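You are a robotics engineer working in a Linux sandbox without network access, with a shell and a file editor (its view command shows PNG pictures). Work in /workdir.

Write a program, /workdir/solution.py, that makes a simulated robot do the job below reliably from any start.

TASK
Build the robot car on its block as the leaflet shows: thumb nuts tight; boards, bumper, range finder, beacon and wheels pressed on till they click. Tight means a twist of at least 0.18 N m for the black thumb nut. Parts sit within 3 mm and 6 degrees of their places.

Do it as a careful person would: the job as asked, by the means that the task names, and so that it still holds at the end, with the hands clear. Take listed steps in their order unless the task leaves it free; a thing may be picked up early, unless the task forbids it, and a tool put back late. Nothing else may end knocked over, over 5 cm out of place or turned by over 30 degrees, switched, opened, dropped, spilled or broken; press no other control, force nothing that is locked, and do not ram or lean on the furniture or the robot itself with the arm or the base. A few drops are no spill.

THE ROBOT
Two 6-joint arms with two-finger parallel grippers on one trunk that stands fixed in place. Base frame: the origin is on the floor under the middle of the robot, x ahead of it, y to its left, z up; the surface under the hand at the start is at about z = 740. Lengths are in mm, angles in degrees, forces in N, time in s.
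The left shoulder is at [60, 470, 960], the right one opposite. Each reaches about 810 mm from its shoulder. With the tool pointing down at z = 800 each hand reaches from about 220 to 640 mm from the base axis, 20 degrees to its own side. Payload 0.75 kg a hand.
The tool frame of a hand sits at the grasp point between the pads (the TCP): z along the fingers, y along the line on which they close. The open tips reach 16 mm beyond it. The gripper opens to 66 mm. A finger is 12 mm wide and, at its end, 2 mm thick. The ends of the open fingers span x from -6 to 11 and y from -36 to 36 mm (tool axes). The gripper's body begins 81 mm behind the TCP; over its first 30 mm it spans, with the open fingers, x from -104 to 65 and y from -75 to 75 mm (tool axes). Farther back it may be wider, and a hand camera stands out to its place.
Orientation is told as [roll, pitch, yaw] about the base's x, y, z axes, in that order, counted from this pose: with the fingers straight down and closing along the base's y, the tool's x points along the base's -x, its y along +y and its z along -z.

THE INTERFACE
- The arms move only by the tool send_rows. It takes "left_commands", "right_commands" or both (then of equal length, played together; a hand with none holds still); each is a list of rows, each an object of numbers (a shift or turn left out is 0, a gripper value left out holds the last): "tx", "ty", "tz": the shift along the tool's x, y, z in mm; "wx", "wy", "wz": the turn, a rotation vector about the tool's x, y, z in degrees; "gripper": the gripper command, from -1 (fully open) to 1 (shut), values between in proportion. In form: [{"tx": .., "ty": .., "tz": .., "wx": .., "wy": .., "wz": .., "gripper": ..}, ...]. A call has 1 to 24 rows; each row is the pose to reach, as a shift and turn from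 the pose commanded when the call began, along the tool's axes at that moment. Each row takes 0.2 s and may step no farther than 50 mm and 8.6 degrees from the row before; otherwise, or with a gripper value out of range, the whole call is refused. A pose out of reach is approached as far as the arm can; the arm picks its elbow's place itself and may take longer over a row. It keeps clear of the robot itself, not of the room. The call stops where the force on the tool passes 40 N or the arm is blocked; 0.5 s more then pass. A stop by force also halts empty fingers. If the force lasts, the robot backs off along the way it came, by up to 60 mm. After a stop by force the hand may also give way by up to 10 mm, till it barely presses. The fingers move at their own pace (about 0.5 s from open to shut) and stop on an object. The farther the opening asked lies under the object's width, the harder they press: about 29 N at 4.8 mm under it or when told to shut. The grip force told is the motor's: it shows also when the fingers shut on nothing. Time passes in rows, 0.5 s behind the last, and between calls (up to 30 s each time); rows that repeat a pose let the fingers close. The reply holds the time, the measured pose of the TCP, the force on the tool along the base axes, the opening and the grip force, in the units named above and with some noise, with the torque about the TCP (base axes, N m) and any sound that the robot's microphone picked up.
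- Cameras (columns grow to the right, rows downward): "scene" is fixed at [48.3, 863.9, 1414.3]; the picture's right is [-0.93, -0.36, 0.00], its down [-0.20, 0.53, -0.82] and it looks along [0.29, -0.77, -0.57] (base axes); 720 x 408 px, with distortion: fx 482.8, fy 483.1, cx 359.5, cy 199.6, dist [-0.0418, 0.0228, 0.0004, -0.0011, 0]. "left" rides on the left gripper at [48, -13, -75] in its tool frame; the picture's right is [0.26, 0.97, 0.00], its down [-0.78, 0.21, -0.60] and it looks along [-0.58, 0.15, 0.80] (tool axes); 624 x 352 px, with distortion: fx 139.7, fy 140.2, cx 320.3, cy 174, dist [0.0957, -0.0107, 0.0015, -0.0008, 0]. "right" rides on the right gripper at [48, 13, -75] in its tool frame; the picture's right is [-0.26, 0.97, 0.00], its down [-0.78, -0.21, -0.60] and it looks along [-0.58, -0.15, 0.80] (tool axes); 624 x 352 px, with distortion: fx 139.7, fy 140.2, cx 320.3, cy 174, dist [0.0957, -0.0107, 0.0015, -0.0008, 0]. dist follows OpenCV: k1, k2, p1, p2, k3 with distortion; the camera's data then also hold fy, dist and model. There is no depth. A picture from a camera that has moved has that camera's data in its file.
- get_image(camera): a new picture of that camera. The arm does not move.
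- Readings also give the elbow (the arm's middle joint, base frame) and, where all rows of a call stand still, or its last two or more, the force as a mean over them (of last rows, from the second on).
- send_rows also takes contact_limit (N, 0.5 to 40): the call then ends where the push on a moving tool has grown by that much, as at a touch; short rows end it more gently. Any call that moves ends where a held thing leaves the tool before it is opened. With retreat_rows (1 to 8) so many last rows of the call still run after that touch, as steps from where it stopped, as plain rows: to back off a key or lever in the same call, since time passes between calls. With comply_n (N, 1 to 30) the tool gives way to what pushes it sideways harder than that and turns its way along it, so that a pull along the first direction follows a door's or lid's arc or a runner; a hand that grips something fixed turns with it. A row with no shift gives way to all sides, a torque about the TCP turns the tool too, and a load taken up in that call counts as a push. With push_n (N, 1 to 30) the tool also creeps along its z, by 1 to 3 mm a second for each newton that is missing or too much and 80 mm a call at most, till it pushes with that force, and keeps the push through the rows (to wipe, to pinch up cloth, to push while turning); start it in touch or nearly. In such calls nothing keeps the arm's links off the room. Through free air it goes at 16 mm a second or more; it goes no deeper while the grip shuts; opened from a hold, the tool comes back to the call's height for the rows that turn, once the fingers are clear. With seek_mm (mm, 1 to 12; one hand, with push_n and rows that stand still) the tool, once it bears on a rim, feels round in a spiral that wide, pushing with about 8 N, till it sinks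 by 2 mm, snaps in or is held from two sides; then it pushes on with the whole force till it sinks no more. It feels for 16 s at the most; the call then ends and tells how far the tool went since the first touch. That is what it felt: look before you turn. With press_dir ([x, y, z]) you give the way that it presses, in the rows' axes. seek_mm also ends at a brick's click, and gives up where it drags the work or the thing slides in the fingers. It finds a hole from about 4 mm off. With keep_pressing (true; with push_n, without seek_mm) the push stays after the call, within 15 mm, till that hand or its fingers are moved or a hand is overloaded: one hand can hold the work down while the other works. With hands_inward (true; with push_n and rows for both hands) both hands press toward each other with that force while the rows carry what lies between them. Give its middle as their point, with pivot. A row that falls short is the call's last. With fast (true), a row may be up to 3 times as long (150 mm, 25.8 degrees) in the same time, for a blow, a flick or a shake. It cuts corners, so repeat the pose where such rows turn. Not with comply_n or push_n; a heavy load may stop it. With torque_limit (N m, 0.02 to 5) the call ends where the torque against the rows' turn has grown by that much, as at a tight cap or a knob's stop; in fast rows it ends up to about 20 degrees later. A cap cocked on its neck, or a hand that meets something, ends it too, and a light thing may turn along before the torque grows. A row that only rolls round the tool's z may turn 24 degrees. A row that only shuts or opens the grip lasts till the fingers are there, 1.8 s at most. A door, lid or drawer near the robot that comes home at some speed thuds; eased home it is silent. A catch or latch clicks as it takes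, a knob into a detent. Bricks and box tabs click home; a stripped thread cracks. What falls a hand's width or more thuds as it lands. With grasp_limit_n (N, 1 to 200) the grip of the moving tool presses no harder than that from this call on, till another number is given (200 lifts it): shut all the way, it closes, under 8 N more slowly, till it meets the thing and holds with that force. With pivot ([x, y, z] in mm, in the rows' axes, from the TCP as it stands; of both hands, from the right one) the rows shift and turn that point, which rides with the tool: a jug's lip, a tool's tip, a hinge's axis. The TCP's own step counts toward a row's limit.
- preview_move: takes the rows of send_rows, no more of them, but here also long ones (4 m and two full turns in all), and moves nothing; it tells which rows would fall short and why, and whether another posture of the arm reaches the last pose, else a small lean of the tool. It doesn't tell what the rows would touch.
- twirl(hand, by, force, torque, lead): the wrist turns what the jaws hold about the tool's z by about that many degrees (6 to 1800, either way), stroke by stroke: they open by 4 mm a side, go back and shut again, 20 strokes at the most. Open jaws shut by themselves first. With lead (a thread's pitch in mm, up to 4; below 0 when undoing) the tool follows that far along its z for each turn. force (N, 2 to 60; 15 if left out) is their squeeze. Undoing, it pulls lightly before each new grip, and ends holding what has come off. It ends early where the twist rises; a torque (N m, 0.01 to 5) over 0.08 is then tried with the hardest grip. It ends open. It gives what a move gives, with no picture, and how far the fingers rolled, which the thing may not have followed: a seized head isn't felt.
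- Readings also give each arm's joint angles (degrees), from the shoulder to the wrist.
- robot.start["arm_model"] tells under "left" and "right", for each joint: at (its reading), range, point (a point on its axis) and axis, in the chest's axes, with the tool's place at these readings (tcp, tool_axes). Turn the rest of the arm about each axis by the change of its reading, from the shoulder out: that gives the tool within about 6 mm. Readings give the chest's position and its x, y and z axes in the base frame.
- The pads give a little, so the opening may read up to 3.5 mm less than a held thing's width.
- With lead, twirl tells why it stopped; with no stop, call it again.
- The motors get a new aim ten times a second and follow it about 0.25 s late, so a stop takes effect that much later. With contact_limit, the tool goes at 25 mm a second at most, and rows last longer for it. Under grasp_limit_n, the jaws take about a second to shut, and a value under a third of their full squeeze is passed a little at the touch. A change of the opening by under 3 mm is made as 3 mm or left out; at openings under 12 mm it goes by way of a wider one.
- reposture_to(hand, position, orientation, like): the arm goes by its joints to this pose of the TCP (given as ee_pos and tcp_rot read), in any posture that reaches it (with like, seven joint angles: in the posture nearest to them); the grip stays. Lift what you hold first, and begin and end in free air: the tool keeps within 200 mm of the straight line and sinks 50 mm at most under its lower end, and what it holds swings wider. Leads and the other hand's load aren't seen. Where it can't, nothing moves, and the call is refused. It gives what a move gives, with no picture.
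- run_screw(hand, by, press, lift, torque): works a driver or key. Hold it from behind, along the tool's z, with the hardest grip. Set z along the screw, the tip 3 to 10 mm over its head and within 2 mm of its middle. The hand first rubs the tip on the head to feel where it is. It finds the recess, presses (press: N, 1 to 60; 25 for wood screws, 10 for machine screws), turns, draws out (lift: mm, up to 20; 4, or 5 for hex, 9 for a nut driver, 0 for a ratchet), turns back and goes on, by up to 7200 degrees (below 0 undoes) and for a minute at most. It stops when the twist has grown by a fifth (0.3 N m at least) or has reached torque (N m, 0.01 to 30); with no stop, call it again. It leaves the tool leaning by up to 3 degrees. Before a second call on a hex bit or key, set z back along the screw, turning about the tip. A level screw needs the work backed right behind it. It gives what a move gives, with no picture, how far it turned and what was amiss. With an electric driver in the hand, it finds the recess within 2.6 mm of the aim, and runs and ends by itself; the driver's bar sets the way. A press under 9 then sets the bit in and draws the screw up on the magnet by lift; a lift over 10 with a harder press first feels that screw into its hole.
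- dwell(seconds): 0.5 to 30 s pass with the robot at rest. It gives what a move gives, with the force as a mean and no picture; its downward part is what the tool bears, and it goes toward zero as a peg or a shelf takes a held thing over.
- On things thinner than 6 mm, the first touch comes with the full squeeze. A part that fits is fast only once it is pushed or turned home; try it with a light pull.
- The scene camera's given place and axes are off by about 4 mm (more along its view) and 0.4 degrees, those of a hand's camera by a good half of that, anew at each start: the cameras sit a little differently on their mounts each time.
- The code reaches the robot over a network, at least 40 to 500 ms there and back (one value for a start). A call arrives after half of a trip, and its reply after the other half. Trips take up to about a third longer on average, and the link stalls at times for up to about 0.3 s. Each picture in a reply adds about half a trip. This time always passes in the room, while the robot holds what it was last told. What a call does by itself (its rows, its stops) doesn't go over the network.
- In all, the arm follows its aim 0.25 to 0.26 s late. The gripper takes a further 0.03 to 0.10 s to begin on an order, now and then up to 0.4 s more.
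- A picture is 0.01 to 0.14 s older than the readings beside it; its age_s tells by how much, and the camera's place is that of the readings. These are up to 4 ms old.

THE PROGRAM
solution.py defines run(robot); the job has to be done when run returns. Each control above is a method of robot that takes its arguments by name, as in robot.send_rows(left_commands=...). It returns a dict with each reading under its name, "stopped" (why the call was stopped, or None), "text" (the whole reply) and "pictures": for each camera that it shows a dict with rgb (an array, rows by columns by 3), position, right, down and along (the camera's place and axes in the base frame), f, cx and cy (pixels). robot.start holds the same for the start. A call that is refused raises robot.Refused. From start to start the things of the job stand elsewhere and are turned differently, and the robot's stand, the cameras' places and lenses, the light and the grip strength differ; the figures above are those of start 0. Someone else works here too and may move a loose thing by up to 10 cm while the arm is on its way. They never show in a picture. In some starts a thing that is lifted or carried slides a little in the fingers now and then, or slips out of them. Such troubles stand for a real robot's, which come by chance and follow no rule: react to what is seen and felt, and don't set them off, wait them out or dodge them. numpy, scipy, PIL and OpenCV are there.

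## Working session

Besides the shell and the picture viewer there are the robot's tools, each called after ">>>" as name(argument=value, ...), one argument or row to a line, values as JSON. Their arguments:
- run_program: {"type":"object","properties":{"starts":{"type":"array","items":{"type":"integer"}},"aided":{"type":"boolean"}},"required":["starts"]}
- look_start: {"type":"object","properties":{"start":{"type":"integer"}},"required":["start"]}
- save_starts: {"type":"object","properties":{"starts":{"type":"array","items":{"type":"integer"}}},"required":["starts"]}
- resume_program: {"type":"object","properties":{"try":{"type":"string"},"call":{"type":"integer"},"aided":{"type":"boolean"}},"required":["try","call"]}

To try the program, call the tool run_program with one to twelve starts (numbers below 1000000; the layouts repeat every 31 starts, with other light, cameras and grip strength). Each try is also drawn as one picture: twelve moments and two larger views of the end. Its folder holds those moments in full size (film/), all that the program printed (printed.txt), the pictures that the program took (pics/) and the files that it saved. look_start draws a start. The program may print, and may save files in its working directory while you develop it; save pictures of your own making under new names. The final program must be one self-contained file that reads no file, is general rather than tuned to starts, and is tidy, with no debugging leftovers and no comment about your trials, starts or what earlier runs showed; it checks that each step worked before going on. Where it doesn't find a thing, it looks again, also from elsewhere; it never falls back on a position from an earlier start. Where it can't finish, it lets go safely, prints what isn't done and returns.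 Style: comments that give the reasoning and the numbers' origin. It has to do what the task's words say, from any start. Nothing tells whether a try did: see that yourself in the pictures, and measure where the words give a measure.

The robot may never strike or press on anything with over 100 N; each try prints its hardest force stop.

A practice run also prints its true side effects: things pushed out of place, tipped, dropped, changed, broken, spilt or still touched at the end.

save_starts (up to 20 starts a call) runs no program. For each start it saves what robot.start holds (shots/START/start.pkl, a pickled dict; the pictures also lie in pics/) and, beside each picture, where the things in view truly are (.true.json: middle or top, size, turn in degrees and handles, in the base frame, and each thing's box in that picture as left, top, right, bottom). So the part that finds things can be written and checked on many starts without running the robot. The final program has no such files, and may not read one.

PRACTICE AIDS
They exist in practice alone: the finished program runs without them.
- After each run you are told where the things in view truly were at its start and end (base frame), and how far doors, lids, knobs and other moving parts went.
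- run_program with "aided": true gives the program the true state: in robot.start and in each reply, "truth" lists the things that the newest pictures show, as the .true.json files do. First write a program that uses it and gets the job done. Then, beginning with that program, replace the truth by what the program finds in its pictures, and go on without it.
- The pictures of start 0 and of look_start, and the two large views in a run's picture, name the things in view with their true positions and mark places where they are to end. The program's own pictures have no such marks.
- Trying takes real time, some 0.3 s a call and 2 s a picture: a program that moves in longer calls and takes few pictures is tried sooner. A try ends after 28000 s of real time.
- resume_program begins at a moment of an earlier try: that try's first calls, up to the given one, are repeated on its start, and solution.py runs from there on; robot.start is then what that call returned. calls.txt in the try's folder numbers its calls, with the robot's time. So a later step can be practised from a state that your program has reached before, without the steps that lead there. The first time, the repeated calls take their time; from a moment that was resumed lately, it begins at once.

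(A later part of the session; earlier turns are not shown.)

View /workdir/tmp/scene1.png

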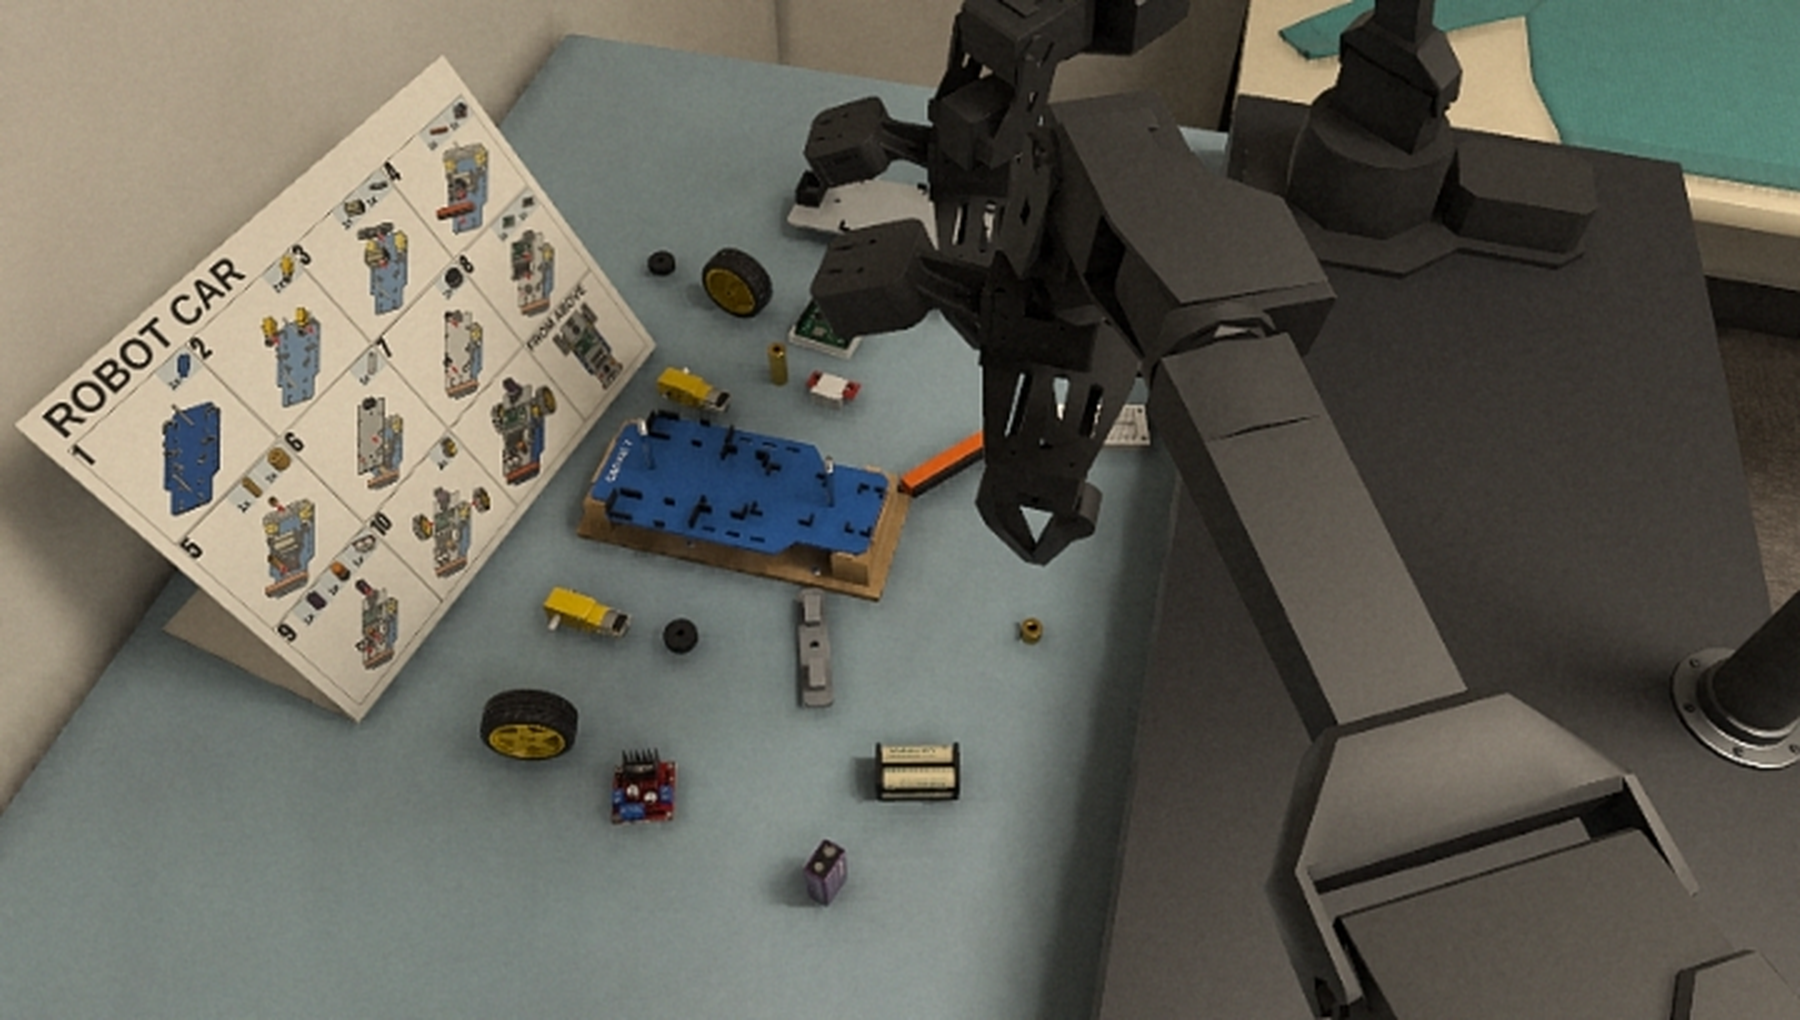

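```bash
cd /workdir; python3 -c "
from PIL import Image
import pickle
for k in range(2):
  W=Image.new('RGB',(1440,408*4))
  for i in range(8):
    s=k*8+i
    d=pickle.load(open(f'shots/{s}/start.pkl','rb'))
    W.paste(Image.fromarray(d['pictures']['scene']['rgb']),((i%2)*720,(i//2)*408))
  W.save(f'tmp/m{k}.png')
"
```

```text
(no output)
```

View /workdir/tmp/m0.png

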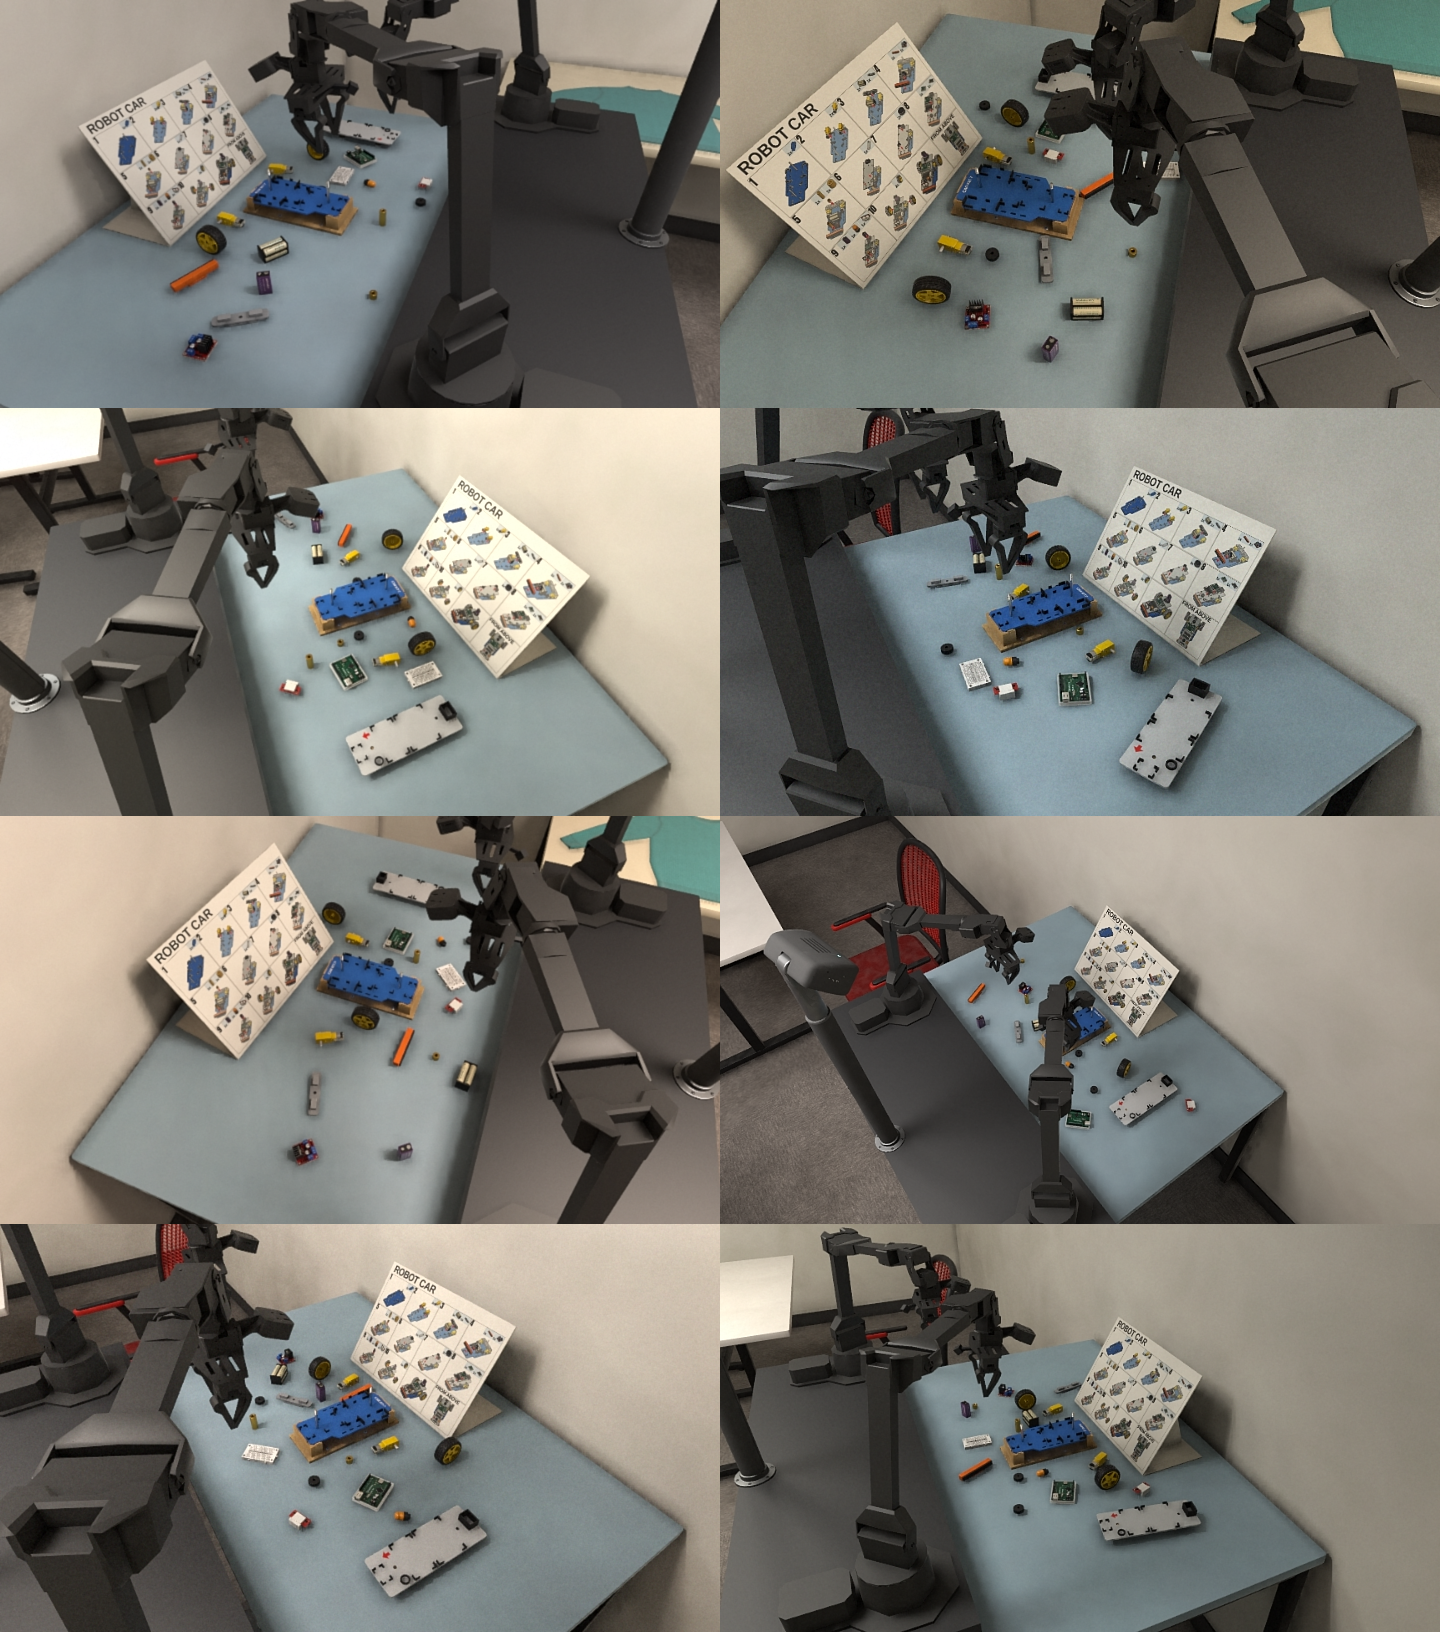

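View /workdir/tmp/m1.png

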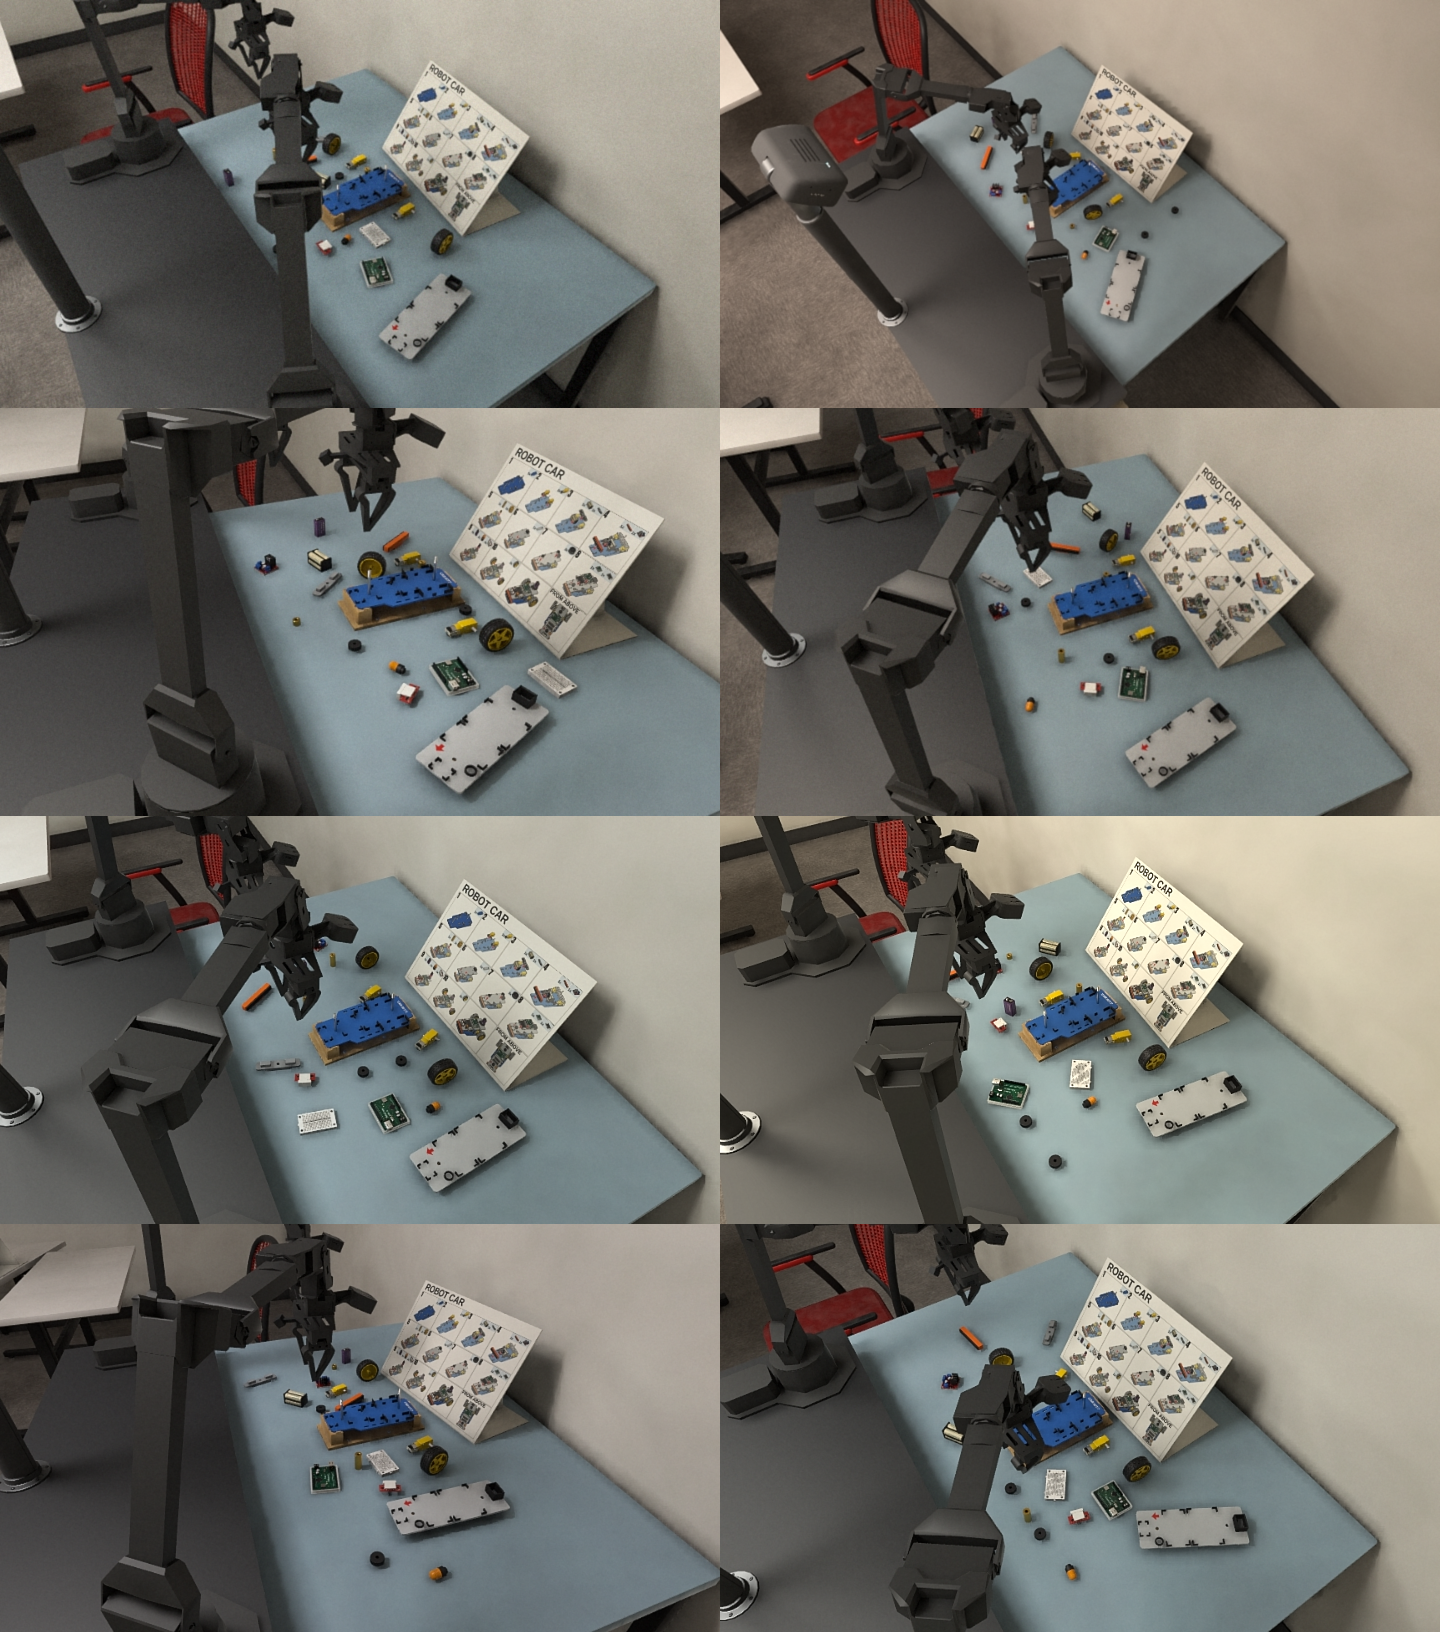

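```bash
cd /workdir; mkdir -p dev; cat > dev/base0.py <<'E'
import numpy as np, cv2, pickle, json, os, time
from scipy.spatial.transform import Rotation as Rot
R0=np.diag([-1.,1.,-1.])
def rpy(r,p,y): return Rot.from_euler('xyz',[r,p,y],degrees=True).as_matrix()@R0
def rv(v): return Rot.from_rotvec(v,degrees=True).as_matrix()
def vr(R): return Rot.from_matrix(R).as_rotvec(degrees=True)
LOG=[]
class Arm:
    def __init__(s,robot,side):
        s.robot=robot;s.side=side;s.read(robot.start);s.cp=s.p.copy();s.cR=s.R.copy()
    def read(s,r):
        s.r=r;s.p=np.array(r[s.side+'_ee_pos'],float);s.R=rpy(*r[s.side+'_tcp_rot'])
        s.F=np.array(r[s.side+'_contact_force']);s.w=r[s.side+'_grip_width'];s.q=r[s.side+'_joint angles']
    def rows(s,p,R,step=40,turn=8,hold=0,grip=None):
        d=s.cR.T@(np.array(p)-s.cp);w=vr(s.cR.T@R)
        n=max(1,int(np.ceil(max(np.linalg.norm(d)/step,np.linalg.norm(w)/turn))))
        out=[]
        for k in list(range(1,n+1))+[n]*hold:
            f=k/n;row=dict(zip(('tx','ty','tz','wx','wy','wz'),map(float,np.r_[d*f,w*f])))
            if grip is not None: row['gripper']=grip
            out.append(row)
        return out
    def cmd(s,p,R,step=40,turn=8,hold=0,grip=None,**kw):
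        while True:
            rows=s.rows(p,R,step,turn,hold,grip);last=len(rows)<=24;rows=rows[:24]
            r=s.robot.send_rows(**{s.side+'_commands':rows},**kw)
            e=rows[-1];s.cp=s.cp+s.cR@np.array([e['tx'],e['ty'],e['tz']]);s.cR=s.cR@rv([e['wx'],e['wy'],e['wz']])
            s.read(r)
            print('cmd',s.side,s.cp.round(1),'err',(s.p-s.cp).round(1),vr(s.R@s.cR.T).round(1),'F',s.F,'q',s.q,'t',r['time'],r['stopped'],list(r.get('pictures',{})))
            if r['stopped']: print(r['text']); s.cp=s.p.copy();s.cR=s.R.copy();return r
            if last: return r
    def pic(s,name,cam=None):
        cam=cam or s.side
        r=s.robot.get_image(camera=cam);p=dict(r['pictures'][cam]);s.read(r)
        p['name']=name;p['reply']={k:v for k,v in r.items() if k!='pictures'};p['cp']=s.cp.copy();p['cR']=s.cR.copy()
        LOG.append(p);pickle.dump(p,open(name+'.pkl','wb'))
        return p
E
cat dev/base0.py > solution.py; cat >> solution.py <<'E'
def run(robot):
    print(os.getcwd(), os.path.exists('/workdir/dev/base0.py'), [m for m in dir(robot) if m[0]!='_'])
    L=Arm(robot,'left');Rr=Arm(robot,'right')
    bl=np.array([731,198,741.]);br=np.array([653.6,-214.4,741]);ex=(br-bl)/420;ey=np.array([0.483,-0.09,0.871]);n=np.cross(ex,ey);print(n)
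    Rr.cmd([337,-380,1050],rpy(0,0,0))
    t=time.time()
    for arm,cols,yaw in ((L,(0,1),-25),(Rr,(2,3),5)):
        R=rpy(0,-42,yaw)
        for row in range(3):
            for c in cols:
                tgt=bl+ex*(58+101*c)+ey*(215-85*row)
                tip=tgt+n*28+ey*30
                arm.cmd(tip-R[:,2]*16,R,hold=2)
                p=arm.pic(f'leaf{row}{c}')
                if row==0 and c==0: print(p['reply']['text'], p['reply'].keys())
        arm.cmd(arm.cp+n*80+[0,0,100],R)
        arm.cmd([330,350*(1 if arm is L else -1),1050],rpy(0,0,0))
    print(time.time()-t)
E
```

```text
(no output)
```

>>> run_program(
  starts=[1],
  aided=true,
)

```text
start 1: the program crashed; ended at 5 s after 3 calls; force stops 0; side effects: none; picture: runs/003_start1/film.png
truly, at the start (base frame, mm): drive motor middle [597.0, 78.0, 751.0], turned 173.0 degrees; drive motor middle [595.0, -166.0, 751.0], turned -10.0 degrees; motor clamp middle [421.0, 56.0, 749.0], turned -70.0 degrees; cell pack middle [320.0, 140.0, 755.0], turned 15.0 degrees; short spacer middle [264.0, 2.0, 746.0], turned 125.0 degrees; long spacer middle [532.0, -205.0, 760.0], turned 170.0 degrees; car deck middle [465.0, -426.0, 771.0], turned -91.0 degrees; purple battery middle [361.0, 229.0, 763.0], turned -107.0 degrees; kit wheel middle [592.0, 182.0, 773.0], turned 107.0 degrees; kit wheel middle [595.0, -281.0, 773.0], turned 76.0 degrees; driver board middle [504.0, 198.0, 755.0], turned 19.0 degrees; bumper middle [358.0, -141.0, 751.0], turned -128.0 degrees; black thumb nut middle [521.0, 74.0, 747.0], turned 122.0 degrees; black thumb nut middle [684.0, -313.0, 747.0], turned -119.0 degrees; kit breadboard middle [243.0, -217.0, 745.0], turned 14.0 degrees;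 controller board middle [503.0, -288.0, 750.0], turned -98.0 degrees
truly, at the end (base frame, mm): drive motor middle [597.0, 78.0, 751.0], turned 173.0 degrees; drive motor middle [595.0, -166.0, 751.0], turned -10.0 degrees; motor clamp middle [421.0, 56.0, 749.0], turned -70.0 degrees; cell pack middle [320.0, 140.0, 755.0], turned 15.0 degrees; short spacer middle [264.0, 2.0, 746.0], turned 125.0 degrees; long spacer middle [532.0, -205.0, 760.0], turned 170.0 degrees; car deck middle [465.0, -426.0, 771.0], turned -91.0 degrees; kit wheel middle [592.0, 182.0, 773.0], turned 107.0 degrees; kit wheel middle [595.0, -281.0, 773.0], turned 76.0 degrees; driver board middle [504.0, 198.0, 755.0], turned 19.0 degrees; bumper middle [358.0, -141.0, 751.0], turned -128.0 degrees; black thumb nut middle [521.0, 74.0, 747.0], turned 122.0 degrees; black thumb nut middle [684.0, -313.0, 747.0], turned -119.0 degrees; kit breadboard middle [243.0, -217.0, 745.0], turned 14.0 degrees; controller board middle [503.0, -288.0, 750.0], turned -98.0 degrees; range finder middle [480.0, -195.0, 749.0], turned -7.0 degrees
/workdir/runs/003_start1 True ['Refused', 'start']
[-0.85523905  0.16051286  0.49084571]
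cmd right [ 337. -380. 1050.] err [ 3.5  1.8 -0.8] [ 0.4  0.3 -0.1] F [10.   3.1  1.9] q [17.8, -12.0, 0.0, 105.2, 0.5, 87.0, 17.9] t 2.2 None []
cmd left [805. 128. 980.] err [-201.3   -1.7   32.5] [ 3.8 16.1  9.1] F [-7.1  4.   0.5] q [34.2, 54.6, 0.0, 14.5, -6.2, 86.0, 18.1] t 4.6 None []
Traceback (most recent call last):
  File "solution.py", line 51, in run
    p=arm.pic(f'leaf{row}{c}')
  File "solution.py", line 34, in pic
    r=s.robot.get_image(camera=cam);p=dict(r['pictures'][cam]);s.read(r)
                                                               ~~~~~~^^^
  File "solution.py", line 12, in read
    s.r=r;s.p=np.array(r[s.side+'_ee_pos'],float);s.R=rpy(*r[s.side+'_tcp_rot'])
                       ~^^^^^^^^^^^^^^^^^^
KeyError: 'left_ee_pos'
```

```bash
cd /workdir; cat > dev/kin0.py <<'E'
SHOULDER={'left':np.array([60.,470.,960.]),'right':np.array([60.,-470.,960.])}
L1,L2,L3,BEND=305.9,300.0,199.7,11.3
def ik(side,p,R):
    sg=-1 if side=='left' else 1
    w=np.array(p)-L3*R[:,2]-SHOULDER[side]
    az=np.arctan2(w[1],w[0]);r=np.hypot(w[0],w[1]);d=np.linalg.norm(w)
    c=(d*d-L1*L1-L2*L2)/(2*L1*L2)
    e=np.arccos(np.clip(c,-1,1))
    a=np.arctan2(r,w[2])-np.arctan2(L2*np.sin(e),L1+L2*np.cos(e))
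    f=a+e
    u=np.array([np.cos(az),np.sin(az),0]);n=np.array([-np.sin(az),np.cos(az),0])
    fw=u*np.sin(f)+np.array([0,0,np.cos(f)]);dn=np.cross(n,fw)
    z=R[:,2]
    q6=np.arccos(np.clip(z@fw,-1,1));q5=np.arctan2(-(z@n),z@dn)
    ax=n*np.cos(q5)+dn*np.sin(q5)
    q7=np.arctan2(np.cross(ax,R[:,1])@z,ax@R[:,1])
    return np.degrees([sg*az,a-np.radians(BEND),e+np.radians(BEND),sg*q5,q6,sg*q7]),d
E
cat > tmp/t.py <<'E'
exec(open('dev/base0.py').read());exec(open('dev/kin0.py').read())
print(ik('left',[365.6,200.8,1040.4],rpy(.5,.7,-.2)))
print(ik('right',[333.7,-111.2,986.3],rpy(-.6,.5,.2)))
print(ik('left',[603.7,126.3,1012.5],rv([3.8,16.1,9.1])@rpy(0,-42,-25)))
for s in range(16):
    d=pickle.load(open(f'shots/{s}/start.pkl','rb'));p=d['pictures']['scene']
    K=np.array([[p['f'],0,p['cx']],[0,p['fy'],p['cy']],[0,0,1]]);R=np.array([p['right'],p['down'],p['along']]).T
    im=p['rgb'].astype(float);m=((im[...,2]>2.0*im[...,0]+10)&(im[...,2]>50)&(im[...,2]>1.25*im[...,1])).astype(np.uint8)
    m=cv2.morphologyEx(m,cv2.MORPH_CLOSE,np.ones((3,3)))
    n,lab,st,_=cv2.connectedComponentsWithStats(m);k=1+np.argmax(st[1:,4]);v,u=np.nonzero(lab==k)
    nn=cv2.undistortPoints(np.c_[u,v].astype(float)[:,None],K,p['dist'])[:,0];r=np.c_[nn,np.ones(len(u))]@R.T
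    q=p['position']+r*((776-p['position'][2])/r[:,2])[:,None]
    (cx,cy),(a,b),ang=cv2.minAreaRect(q[:,:2].astype(np.float32))
    if a<b:a,b,ang=b,a,ang-90
    print(s,round(cx),round(cy),round(a),round(b),round(ang,1), 'rear dist', [round(np.hypot(cx+95-60,cy-y)) for y in (470,-470)])
E
python3 tmp/t.py
```

```text
(array([ 4.13353713e+01,  9.83328448e+00,  8.11692465e+01, -8.38856141e-02,
        8.98535949e+01,  4.11314758e+01]), np.float64(496.73193592431636))
(array([ 5.26492794e+01,  1.94235751e+01,  7.76576867e+01, -3.08955130e-02,
        8.36991543e+01,  5.24430615e+01]), np.float64(507.12824819392546))
(array([34.22355416, 54.07101951, 15.44003102,  6.22858818, 85.55710004,
       18.24814893]), np.float64(605.5046475304248))
0 515 42 219 115 0.5 rear dist [697, 752]
1 516 -54 224 110 0.0 rear dist [760, 690]
2 510 66 222 114 0.2 rear dist [679, 764]
3 522 -28 230 117 0.6 rear dist [747, 711]
4 512 -62 222 111 0.9 rear dist [763, 683]
5 566 62 118 109 0.0 rear dist [726, 803]
6 555 56 222 111 0.4 rear dist [721, 791]
7 505 -39 219 115 -2.7 rear dist [742, 691]
8 515 67 220 110 1.2 rear dist [682, 769]
9 515 64 213 107 1.8 rear dist [684, 766]
10 518 -48 221 115 -1.0 rear dist [758, 696]
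11 507 -37 221 111 0.4 rear dist [742, 694]
12 511 -51 223 112 0.7 rear dist [755, 688]
13 515 -35 221 111 -0.1 rear dist [747, 701]
14 515 56 222 117 0.4 rear dist [689, 761]
15 537 56 168 113 -0.8 rear dist [706, 777]
```

```bash
cd /workdir; cat > tmp/t.py <<'E'
exec(open('dev/base0.py').read());exec(open('dev/kin0.py').read())
from PIL import Image
out=[]
for side in ('left','right'):
    ims=[];
    for s in range(16):
        d=pickle.load(open(f'shots/{s}/start.pkl','rb'));p=d['pictures'][side];ims.append(p['rgb'])
        Rt=rpy(*d[side+'_tcp_rot']);Rc=np.array([p['right'],p['down'],p['along']]).T
        if s<4: print(side,(Rt.T@(p['position']-d[side+'_ee_pos'])).round(1),(Rt.T@Rc).T.round(3).tolist(),p['cx'],p['cy'],p['fy'])
    m=np.median(ims,0).astype(np.uint8);mx=np.percentile(np.array(ims).max(-1),85,axis=0)
    np.save(f'tmp/fmask_{side}.npy',mx<75)
    out.append(np.hstack([m,ims[3]]))
Image.fromarray(np.vstack(out)).resize((1872,1056),Image.LANCZOS).save('tmp/a.png')
E
python3 tmp/t.py
```

```text
left [ 47.  -12.5 -75.9] [[0.256, 0.967, 0.0], [-0.777, 0.206, -0.595], [-0.575, 0.152, 0.803]] 320.3 174.0 140.2
left [ 47.4 -12.  -75.8] [[0.258, 0.966, -0.001], [-0.775, 0.206, -0.597], [-0.577, 0.155, 0.802]] 320.3 174.0 140.2
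left [ 47.2 -13.4 -76.1] [[0.258, 0.966, -0.001], [-0.776, 0.206, -0.597], [-0.576, 0.154, 0.803]] 320.3 174.0 140.2
left [ 47.9 -12.4 -75.8] [[0.254, 0.967, -0.0], [-0.775, 0.204, -0.598], [-0.578, 0.152, 0.802]] 320.3 174.0 140.2
right [ 47.4  12.5 -74.2] [[-0.255, 0.967, 0.001], [-0.777, -0.204, -0.595], [-0.575, -0.153, 0.804]] 320.3 174.0 140.2
right [ 47.5  12.9 -74.6] [[-0.254, 0.967, -0.001], [-0.775, -0.204, -0.598], [-0.578, -0.151, 0.802]] 320.3 174.0 140.2
right [ 47.9  12.5 -74.4] [[-0.255, 0.967, 0.0], [-0.775, -0.204, -0.598], [-0.578, -0.152, 0.802]] 320.3 174.0 140.2
right [ 47.5  12.8 -74.7] [[-0.258, 0.966, -0.002], [-0.775, -0.208, -0.596], [-0.577, -0.152, 0.803]] 320.3 174.0 140.2
```

View /workdir/tmp/a.png

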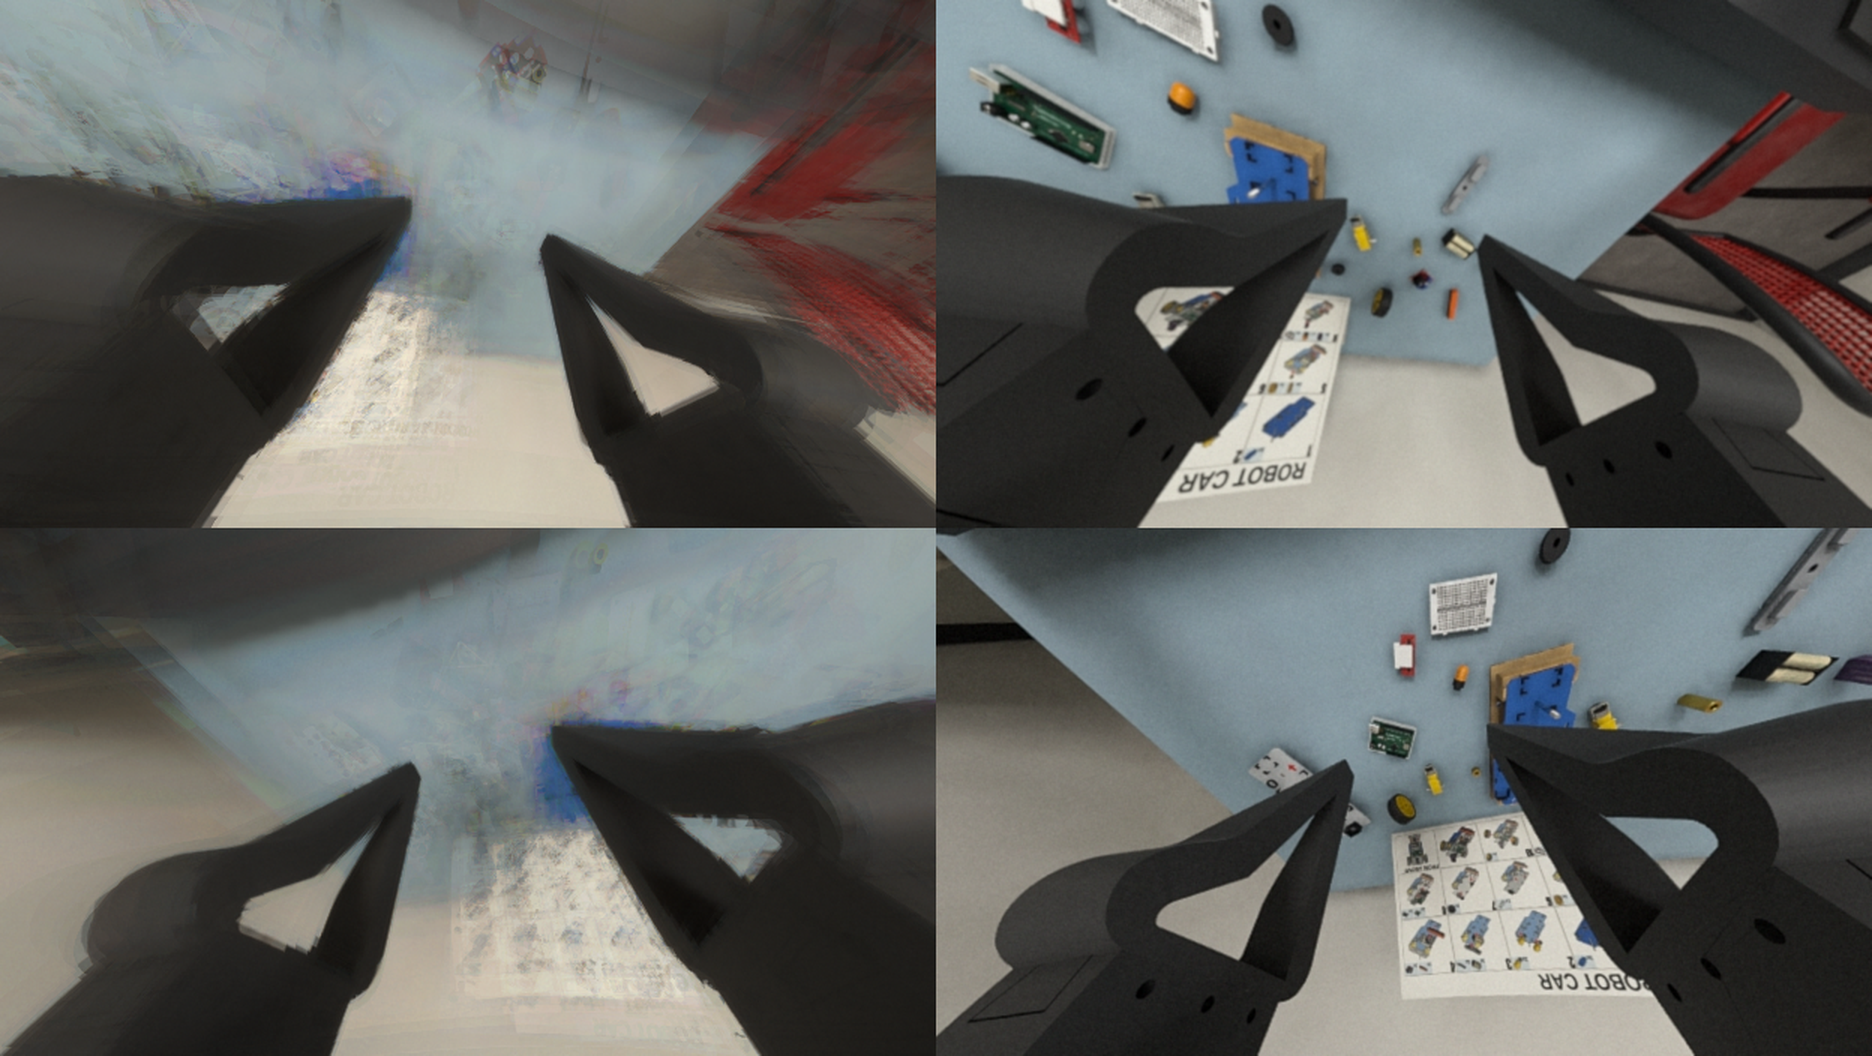

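```bash
cd /workdir; cat >> dev/kin0.py <<'E'
CAM={'left':(np.array([47.4,-12.6,-75.9]),np.array([[0.257,0.966,0],[-0.776,0.206,-0.597],[-0.577,0.153,0.802]]).T),
     'right':(np.array([47.6,12.7,-74.5]),np.array([[-0.256,0.967,0],[-0.776,-0.205,-0.597],[-0.577,-0.152,0.802]]).T)}
K0=np.array([[139.7,0,320.3],[0,140.2,174],[0,0,1]]);D0=np.array([0.0957,-0.0107,0.0015,-0.0008,0])
def projc(X,K=K0,D=D0):
    x=X[...,0]/X[...,2];y=X[...,1]/X[...,2];r2=x*x+y*y;g=1+D[0]*r2+D[1]*r2*r2
    return np.stack([K[0,0]*(x*g+2*D[2]*x*y+D[3]*(r2+2*x*x))+K[0,2],K[1,1]*(y*g+D[2]*(r2+2*y*y)+2*D[3]*x*y)+K[1,2]],-1)
E
sed -i 's/sg\*q5,q6/-sg*q5,q6/' dev/kin0.py
sed -i 's/p=dict(r\[.pictures.\]\[cam\]);s.read(r)/p=dict(r["pictures"][cam]);p["tcp"]=(s.p,s.R,s.q,s.w)/' dev/base0.py
cat > tmp/plan_leaf.py <<'E'
exec(open('dev/base0.py').read());exec(open('dev/kin0.py').read())
from scipy.optimize import minimize
from scipy.ndimage import distance_transform_edt,map_coordinates
bl=np.array([731,198,741.]);br=np.array([653.6,-214.4,741]);ex=(br-bl)/420;ey=np.array([0.483,-0.09,0.871]);n=np.cross(ex,ey)
plan={}
for row in range(3):
  for c in range(4):
    tgt=bl+ex*(58+101*c)+ey*(212-83*row)
    g=np.array([tgt+ex*a+ey*b for a in(-42,0,42) for b in(-35,0,35)])
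    best=None
    for side in ('left','right'):
        m=np.load(f'tmp/fmask_{side}.npy');m[:120]=False;m[:3]=m[-3:]=True;m[:,:3]=m[:,-3:]=True
        sd=distance_transform_edt(~m)-distance_transform_edt(m)
        def cost(v):
            R=rpy(*v[3:]);p=v[:3];q,d=ik(side,p,R)
            cp=p+R@CAM[side][0];Rc=R@CAM[side][1];X=(g-cp)@Rc
            if X[:,2].min()<20:return 1e3
            uv=projc(X);s=map_coordinates(sd,uv.T[::-1],order=1,mode='nearest')
            J=np.array([(uv[7]-uv[1])/84,(uv[5]-uv[3])/70]);sv=np.linalg.svd(J)[1]
            body=np.array([[0,36,16],[0,-36,16]]+[[a,b,c] for a in(-104,65) for b in(-75,75) for c in(-81,-130)])@R.T+p
            return -sv[1]+0.02*np.maximum(0,4-s).sum()+0.1*max(0,d-598)+0.1*np.maximum(0,30-(body-bl)@n).sum()+0.1*np.maximum(0,865-body[:,2]).sum()+0.05*max(0,abs(q[3])-70)+0.05*max(0,20-q[4])+0.02*max(0,abs(q[5])-90)
        a=np.degrees(np.arctan2(*(tgt-SHOULDER[side])[1::-1]))
        for pit in (-40,-55,-70):
            R=rpy(0,pit,a);v=np.r_[tgt-R[:,2]*120+[0,0,40],0,pit,a]
            r=minimize(cost,v,method='Nelder-Mead',options=dict(maxfev=1500,initial_simplex=np.vstack([v,v+np.eye(6)*15])))
            if best is None or r.fun<best[0]: best=(r.fun,side,r.x)
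    print(row,c,round(best[0],2),best[1],best[2].round(0),ik(best[1],best[2][:3],rpy(*best[2][3:]))[0].round())
    plan[(row,c)]=(best[1],best[2].round(1).tolist())
pickle.dump(plan,open('tmp/leafplan.pkl','wb'))
E
python3 tmp/plan_leaf.py
```

```text
0 0 -1.38 left [ 776.  174. 1022.  -63.  -70.   60.] [ 28.  61.  30. -70.  25.  90.]
0 1 -1.04 left [ 699.  158. 1007.   42.  -59.  -31.] [ 38.  58.  30. -61.  58.  50.]
0 2 -1.49 right [698. -57. 978.  -0. -76.  60.] [ 24.  63.  30.  70.  37. -76.]
0 3 -2.1 right [ 725. -138.  977.   15.  -72.   37.] [ 18.  56.  42.  71.  35. -74.]
1 0 -1.29 left [761. 170. 908.  23. -57. -35.] [ 27.  65.  30. -32.  30.  24.]
1 1 -1.24 right [640.  56. 928.  25. -74.  31.] [ 37.  68.  30.  70.  20. -67.]
1 2 -1.4 right [628. -79. 898. -12. -61. 100.] [ 21.  67.  30.  62.  65. -90.]
1 3 -1.49 right [ 700. -124.  909.   -3.  -65.   16.] [ 33.  52.  58. -70.  20.  77.]
2 0 -1.17 left [703.  99. 878.   1. -48. -26.] [31. 63. 32. -8. 37. 10.]
2 1 -1.07 left [679.  46. 878.   7. -52. -31.] [ 38.  66.  30. -23.  35.  23.]
2 2 -1.19 right [659. -14. 882.  11. -56.   6.] [ 42.  66.  30. -35.  35.  51.]
2 3 -1.15 right [ 676. -173.  878.   -0.  -37.    5.] [ 30.  54.  47. -20.  47.  35.]
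```

```bash
cd /workdir; cat dev/base0.py dev/kin0.py > solution.py; cat >> solution.py <<'E'
def run(robot):
    A={'left':Arm(robot,'left'),'right':Arm(robot,'right')}
    plan=pickle.load(open('/workdir/tmp/leafplan.pkl','rb'))
    A['right'].cmd([337,-380,1050],rpy(0,0,0))
    t=time.time()
    for side in A:
        a=A[side];sg=1 if side=='left' else -1
        a.cmd([560,170*sg,1020],rpy(0,-45,-20*sg))
        for k,(sd,v) in plan.items():
            if sd!=side: continue
            R=rpy(*v[3:]);p=np.array(v[:3]);back=np.array([-50,25*sg,30])
            a.cmd(p+back,R)
            a.cmd(p,R,hold=2);print('   ik',ik(side,a.p,a.R)[0].round(1))
            pic=a.pic(f'leaf{k[0]}{k[1]}')
            print([t['name'] for t in pic['reply']['truth']['things']] if isinstance(pic['reply']['truth'],dict) else [t['name'] for t in pic['reply']['truth']])
            a.cmd(p+back,R)
        a.cmd([560,170*sg,1020],rpy(0,-45,-20*sg))
        a.cmd([330,380*sg,1050],rpy(0,0,0))
    A['left'].pic('scene',cam='scene')
    print(time.time()-t)
E
```

```text
(no output)
```

>>> run_program(
  starts=[1],
  aided=true,
)

```text
start 1: the program ran to its end; ended at 60 s after 56 calls; force stops 3, the hardest at 40 N; side effects: none; picture: runs/004_start1/film.png
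truly, at the start (base frame, mm): drive motor middle [597.0, 78.0, 751.0], turned 173.0 degrees; drive motor middle [595.0, -166.0, 751.0], turned -10.0 degrees; motor clamp middle [421.0, 56.0, 749.0], turned -70.0 degrees; cell pack middle [320.0, 140.0, 755.0], turned 15.0 degrees; short spacer middle [264.0, 2.0, 746.0], turned 125.0 degrees; long spacer middle [532.0, -205.0, 760.0], turned 170.0 degrees; car deck middle [465.0, -426.0, 771.0], turned -91.0 degrees; purple battery middle [361.0, 229.0, 763.0], turned -107.0 degrees; kit wheel middle [592.0, 182.0, 773.0], turned 107.0 degrees; kit wheel middle [595.0, -281.0, 773.0], turned 76.0 degrees; driver board middle [504.0, 198.0, 755.0], turned 19.0 degrees; bumper middle [358.0, -141.0, 751.0], turned -128.0 degrees; black thumb nut middle [521.0, 74.0, 747.0], turned 122.0 degrees; black thumb nut middle [684.0, -313.0, 747.0], turned -119.0 degrees; kit breadboard middle [243.0, -217.0, 745.0], turned 14.0 degrees; controller board middle [503.0, -288.0, 750.0], turned -98.0 degrees
truly, at the end (base frame, mm): drive motor middle [597.0, 78.0, 751.0], turned 173.0 degrees; drive motor middle [595.0, -166.0, 751.0], turned -10.0 degrees; motor clamp middle [421.0, 56.0, 749.0], turned -70.0 degrees; short spacer middle [264.0, 2.0, 746.0], turned 125.0 degrees; long spacer middle [532.0, -205.0, 760.0], turned 170.0 degrees; car deck middle [465.0, -426.0, 771.0], turned -91.0 degrees; kit wheel middle [592.0, 182.0, 773.0], turned 107.0 degrees; kit wheel middle [595.0, -281.0, 773.0], turned 76.0 degrees; driver board middle [504.0, 198.0, 755.0], turned 19.0 degrees; bumper middle [358.0, -141.0, 751.0], turned -128.0 degrees; black thumb nut middle [521.0, 74.0, 747.0], turned 122.0 degrees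; black thumb nut middle [684.0, -313.0, 747.0], turned -119.0 degrees; kit breadboard middle [243.0, -217.0, 745.0], turned 14.0 degrees; controller board middle [503.0, -288.0, 750.0], turned -98.0 degrees; range finder middle [480.0, -195.0, 749.0], turned -7.0 degrees; beacon middle [424.0, -328.0, 749.0], turned 24.0 degrees
, 36.7, 0.0, 84.8, 147.3, 6.1, -153.1] t 48.7 None []
cmd right [ 700.  -124.2  908.8] err [-33.   27.1  -5.7] [-2.  -1.2 20.6] F [-5.9 -9.3  7.3] q [31.3, 47.5, 0.0, 68.4, 137.2, 1.2, -141.8] t 50.4 None []
   ik [  31.3   47.5   68.4  140.5    1.2 -145. ]
['drive motor', 'drive motor', 'motor clamp', 'cell pack', 'short spacer', 'long spacer', 'car deck', 'purple battery', 'kit wheel', 'kit wheel', 'driver board', 'bumper', 'black thumb nut', 'black thumb nut', 'kit breadboard', 'controller board']
cmd right [ 650.  -149.2  938.8] err [-19.8  14.  -19.1] [-2.7  0.2 21.1] F [11.2  8.8 -5.4] q [29.6, 36.6, 0.0, 84.8, 150.8, 5.5, -156.6] t 51.5 None []
cmd right [608.7 -39.3 911.6] err [-24.2 -47.1  -9.3] [-4.2 -4.6 21.2] F [ 9.1  8.2 -6.7] q [36.1, 36.3, 0.0, 85.8, 161.8, 0.6, -161.7] t 52.7 None []
cmd right [658.7 -14.3 881.6] err [-32.5 -33.6   7.5] [-3.9 -5.7 20.9] F [-11.3 -13.3   3.1] q [37.0, 47.8, 0.0, 67.1, 170.9, -5.7, -170.3] t 54.1 None []
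   ik [37.  47.7 67.3 -9.3  5.6  9.9]
['drive motor', 'drive motor', 'motor clamp', 'cell pack', 'short spacer', 'long spacer', 'car deck', 'purple battery', 'kit wheel', 'kit wheel', 'driver board', 'bumper', 'black thumb nut', 'black thumb nut', 'kit breadboard', 'controller board']
cmd right [608.7 -39.3 911.6] err [-20.3 -46.3  -8.4] [-4.4 -4.6 21. ] F [12.5 11.5 -5.3] q [36.1, 36.8, 0.0, 84.6, 167.3, -0.3, -167.2] t 55.1 None []
cmd right [ 625.7 -197.6  907.7] err [-23.4  74.3  -8.6] [  4.9 -15.4  26.9] F [ 0.6  0.  -8.5] q [32.8, 35.8, 0.0, 84.2, 174.9, -6.7, -174.9] t 56.2 None []
cmd right [ 675.7 -172.6  877.7] err [-34.4  98.6  26.5] [  5.4 -17.1  27.2] F [-13.9 -12.5   0.9] q [34.9, 46.5, 0.0, 63.9, 171.5, -14.9, -170.7] t 57.6 None []
   ik [34.9 46.5 63.9 -8.9 14.8  9.7]
['drive motor', 'drive motor', 'motor clamp', 'cell pack', 'short spacer', 'long spacer', 'car deck', 'purple battery', 'kit wheel', 'kit wheel', 'driver board', 'bumper', 'black thumb nut', 'black thumb nut', 'kit breadboard', 'controller board']
cmd right [ 625.7 -197.6  907.7] err [-20.   77.   -3.6] [  5.5 -15.8  26.8] F [12.6 11.1 -4.6] q [32.8, 36.0, 0.0, 83.1, 175.5, -7.1, -175.0] t 58.6 None []
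cmd right [ 560. -170. 1020.] err [  36.5   47.3 -109.6] [ 4.5 -8.5 12.4] F [14.1  8.9 -5.3] q [33.0, 33.8, 0.0, 86.2, 176.2, -5.5, -175.6] t 59.4 None []
cmd right [ 330. -380. 1050.] err [ 235.   209.9 -139.4] [ 11.9 -46.1  28.5] F [12.5  7.3 -6.6] q [31.1, 26.1, 0.0, 95.4, 174.5, -11.5, -174.2] t 60.3 None []
19.52087664604187
```

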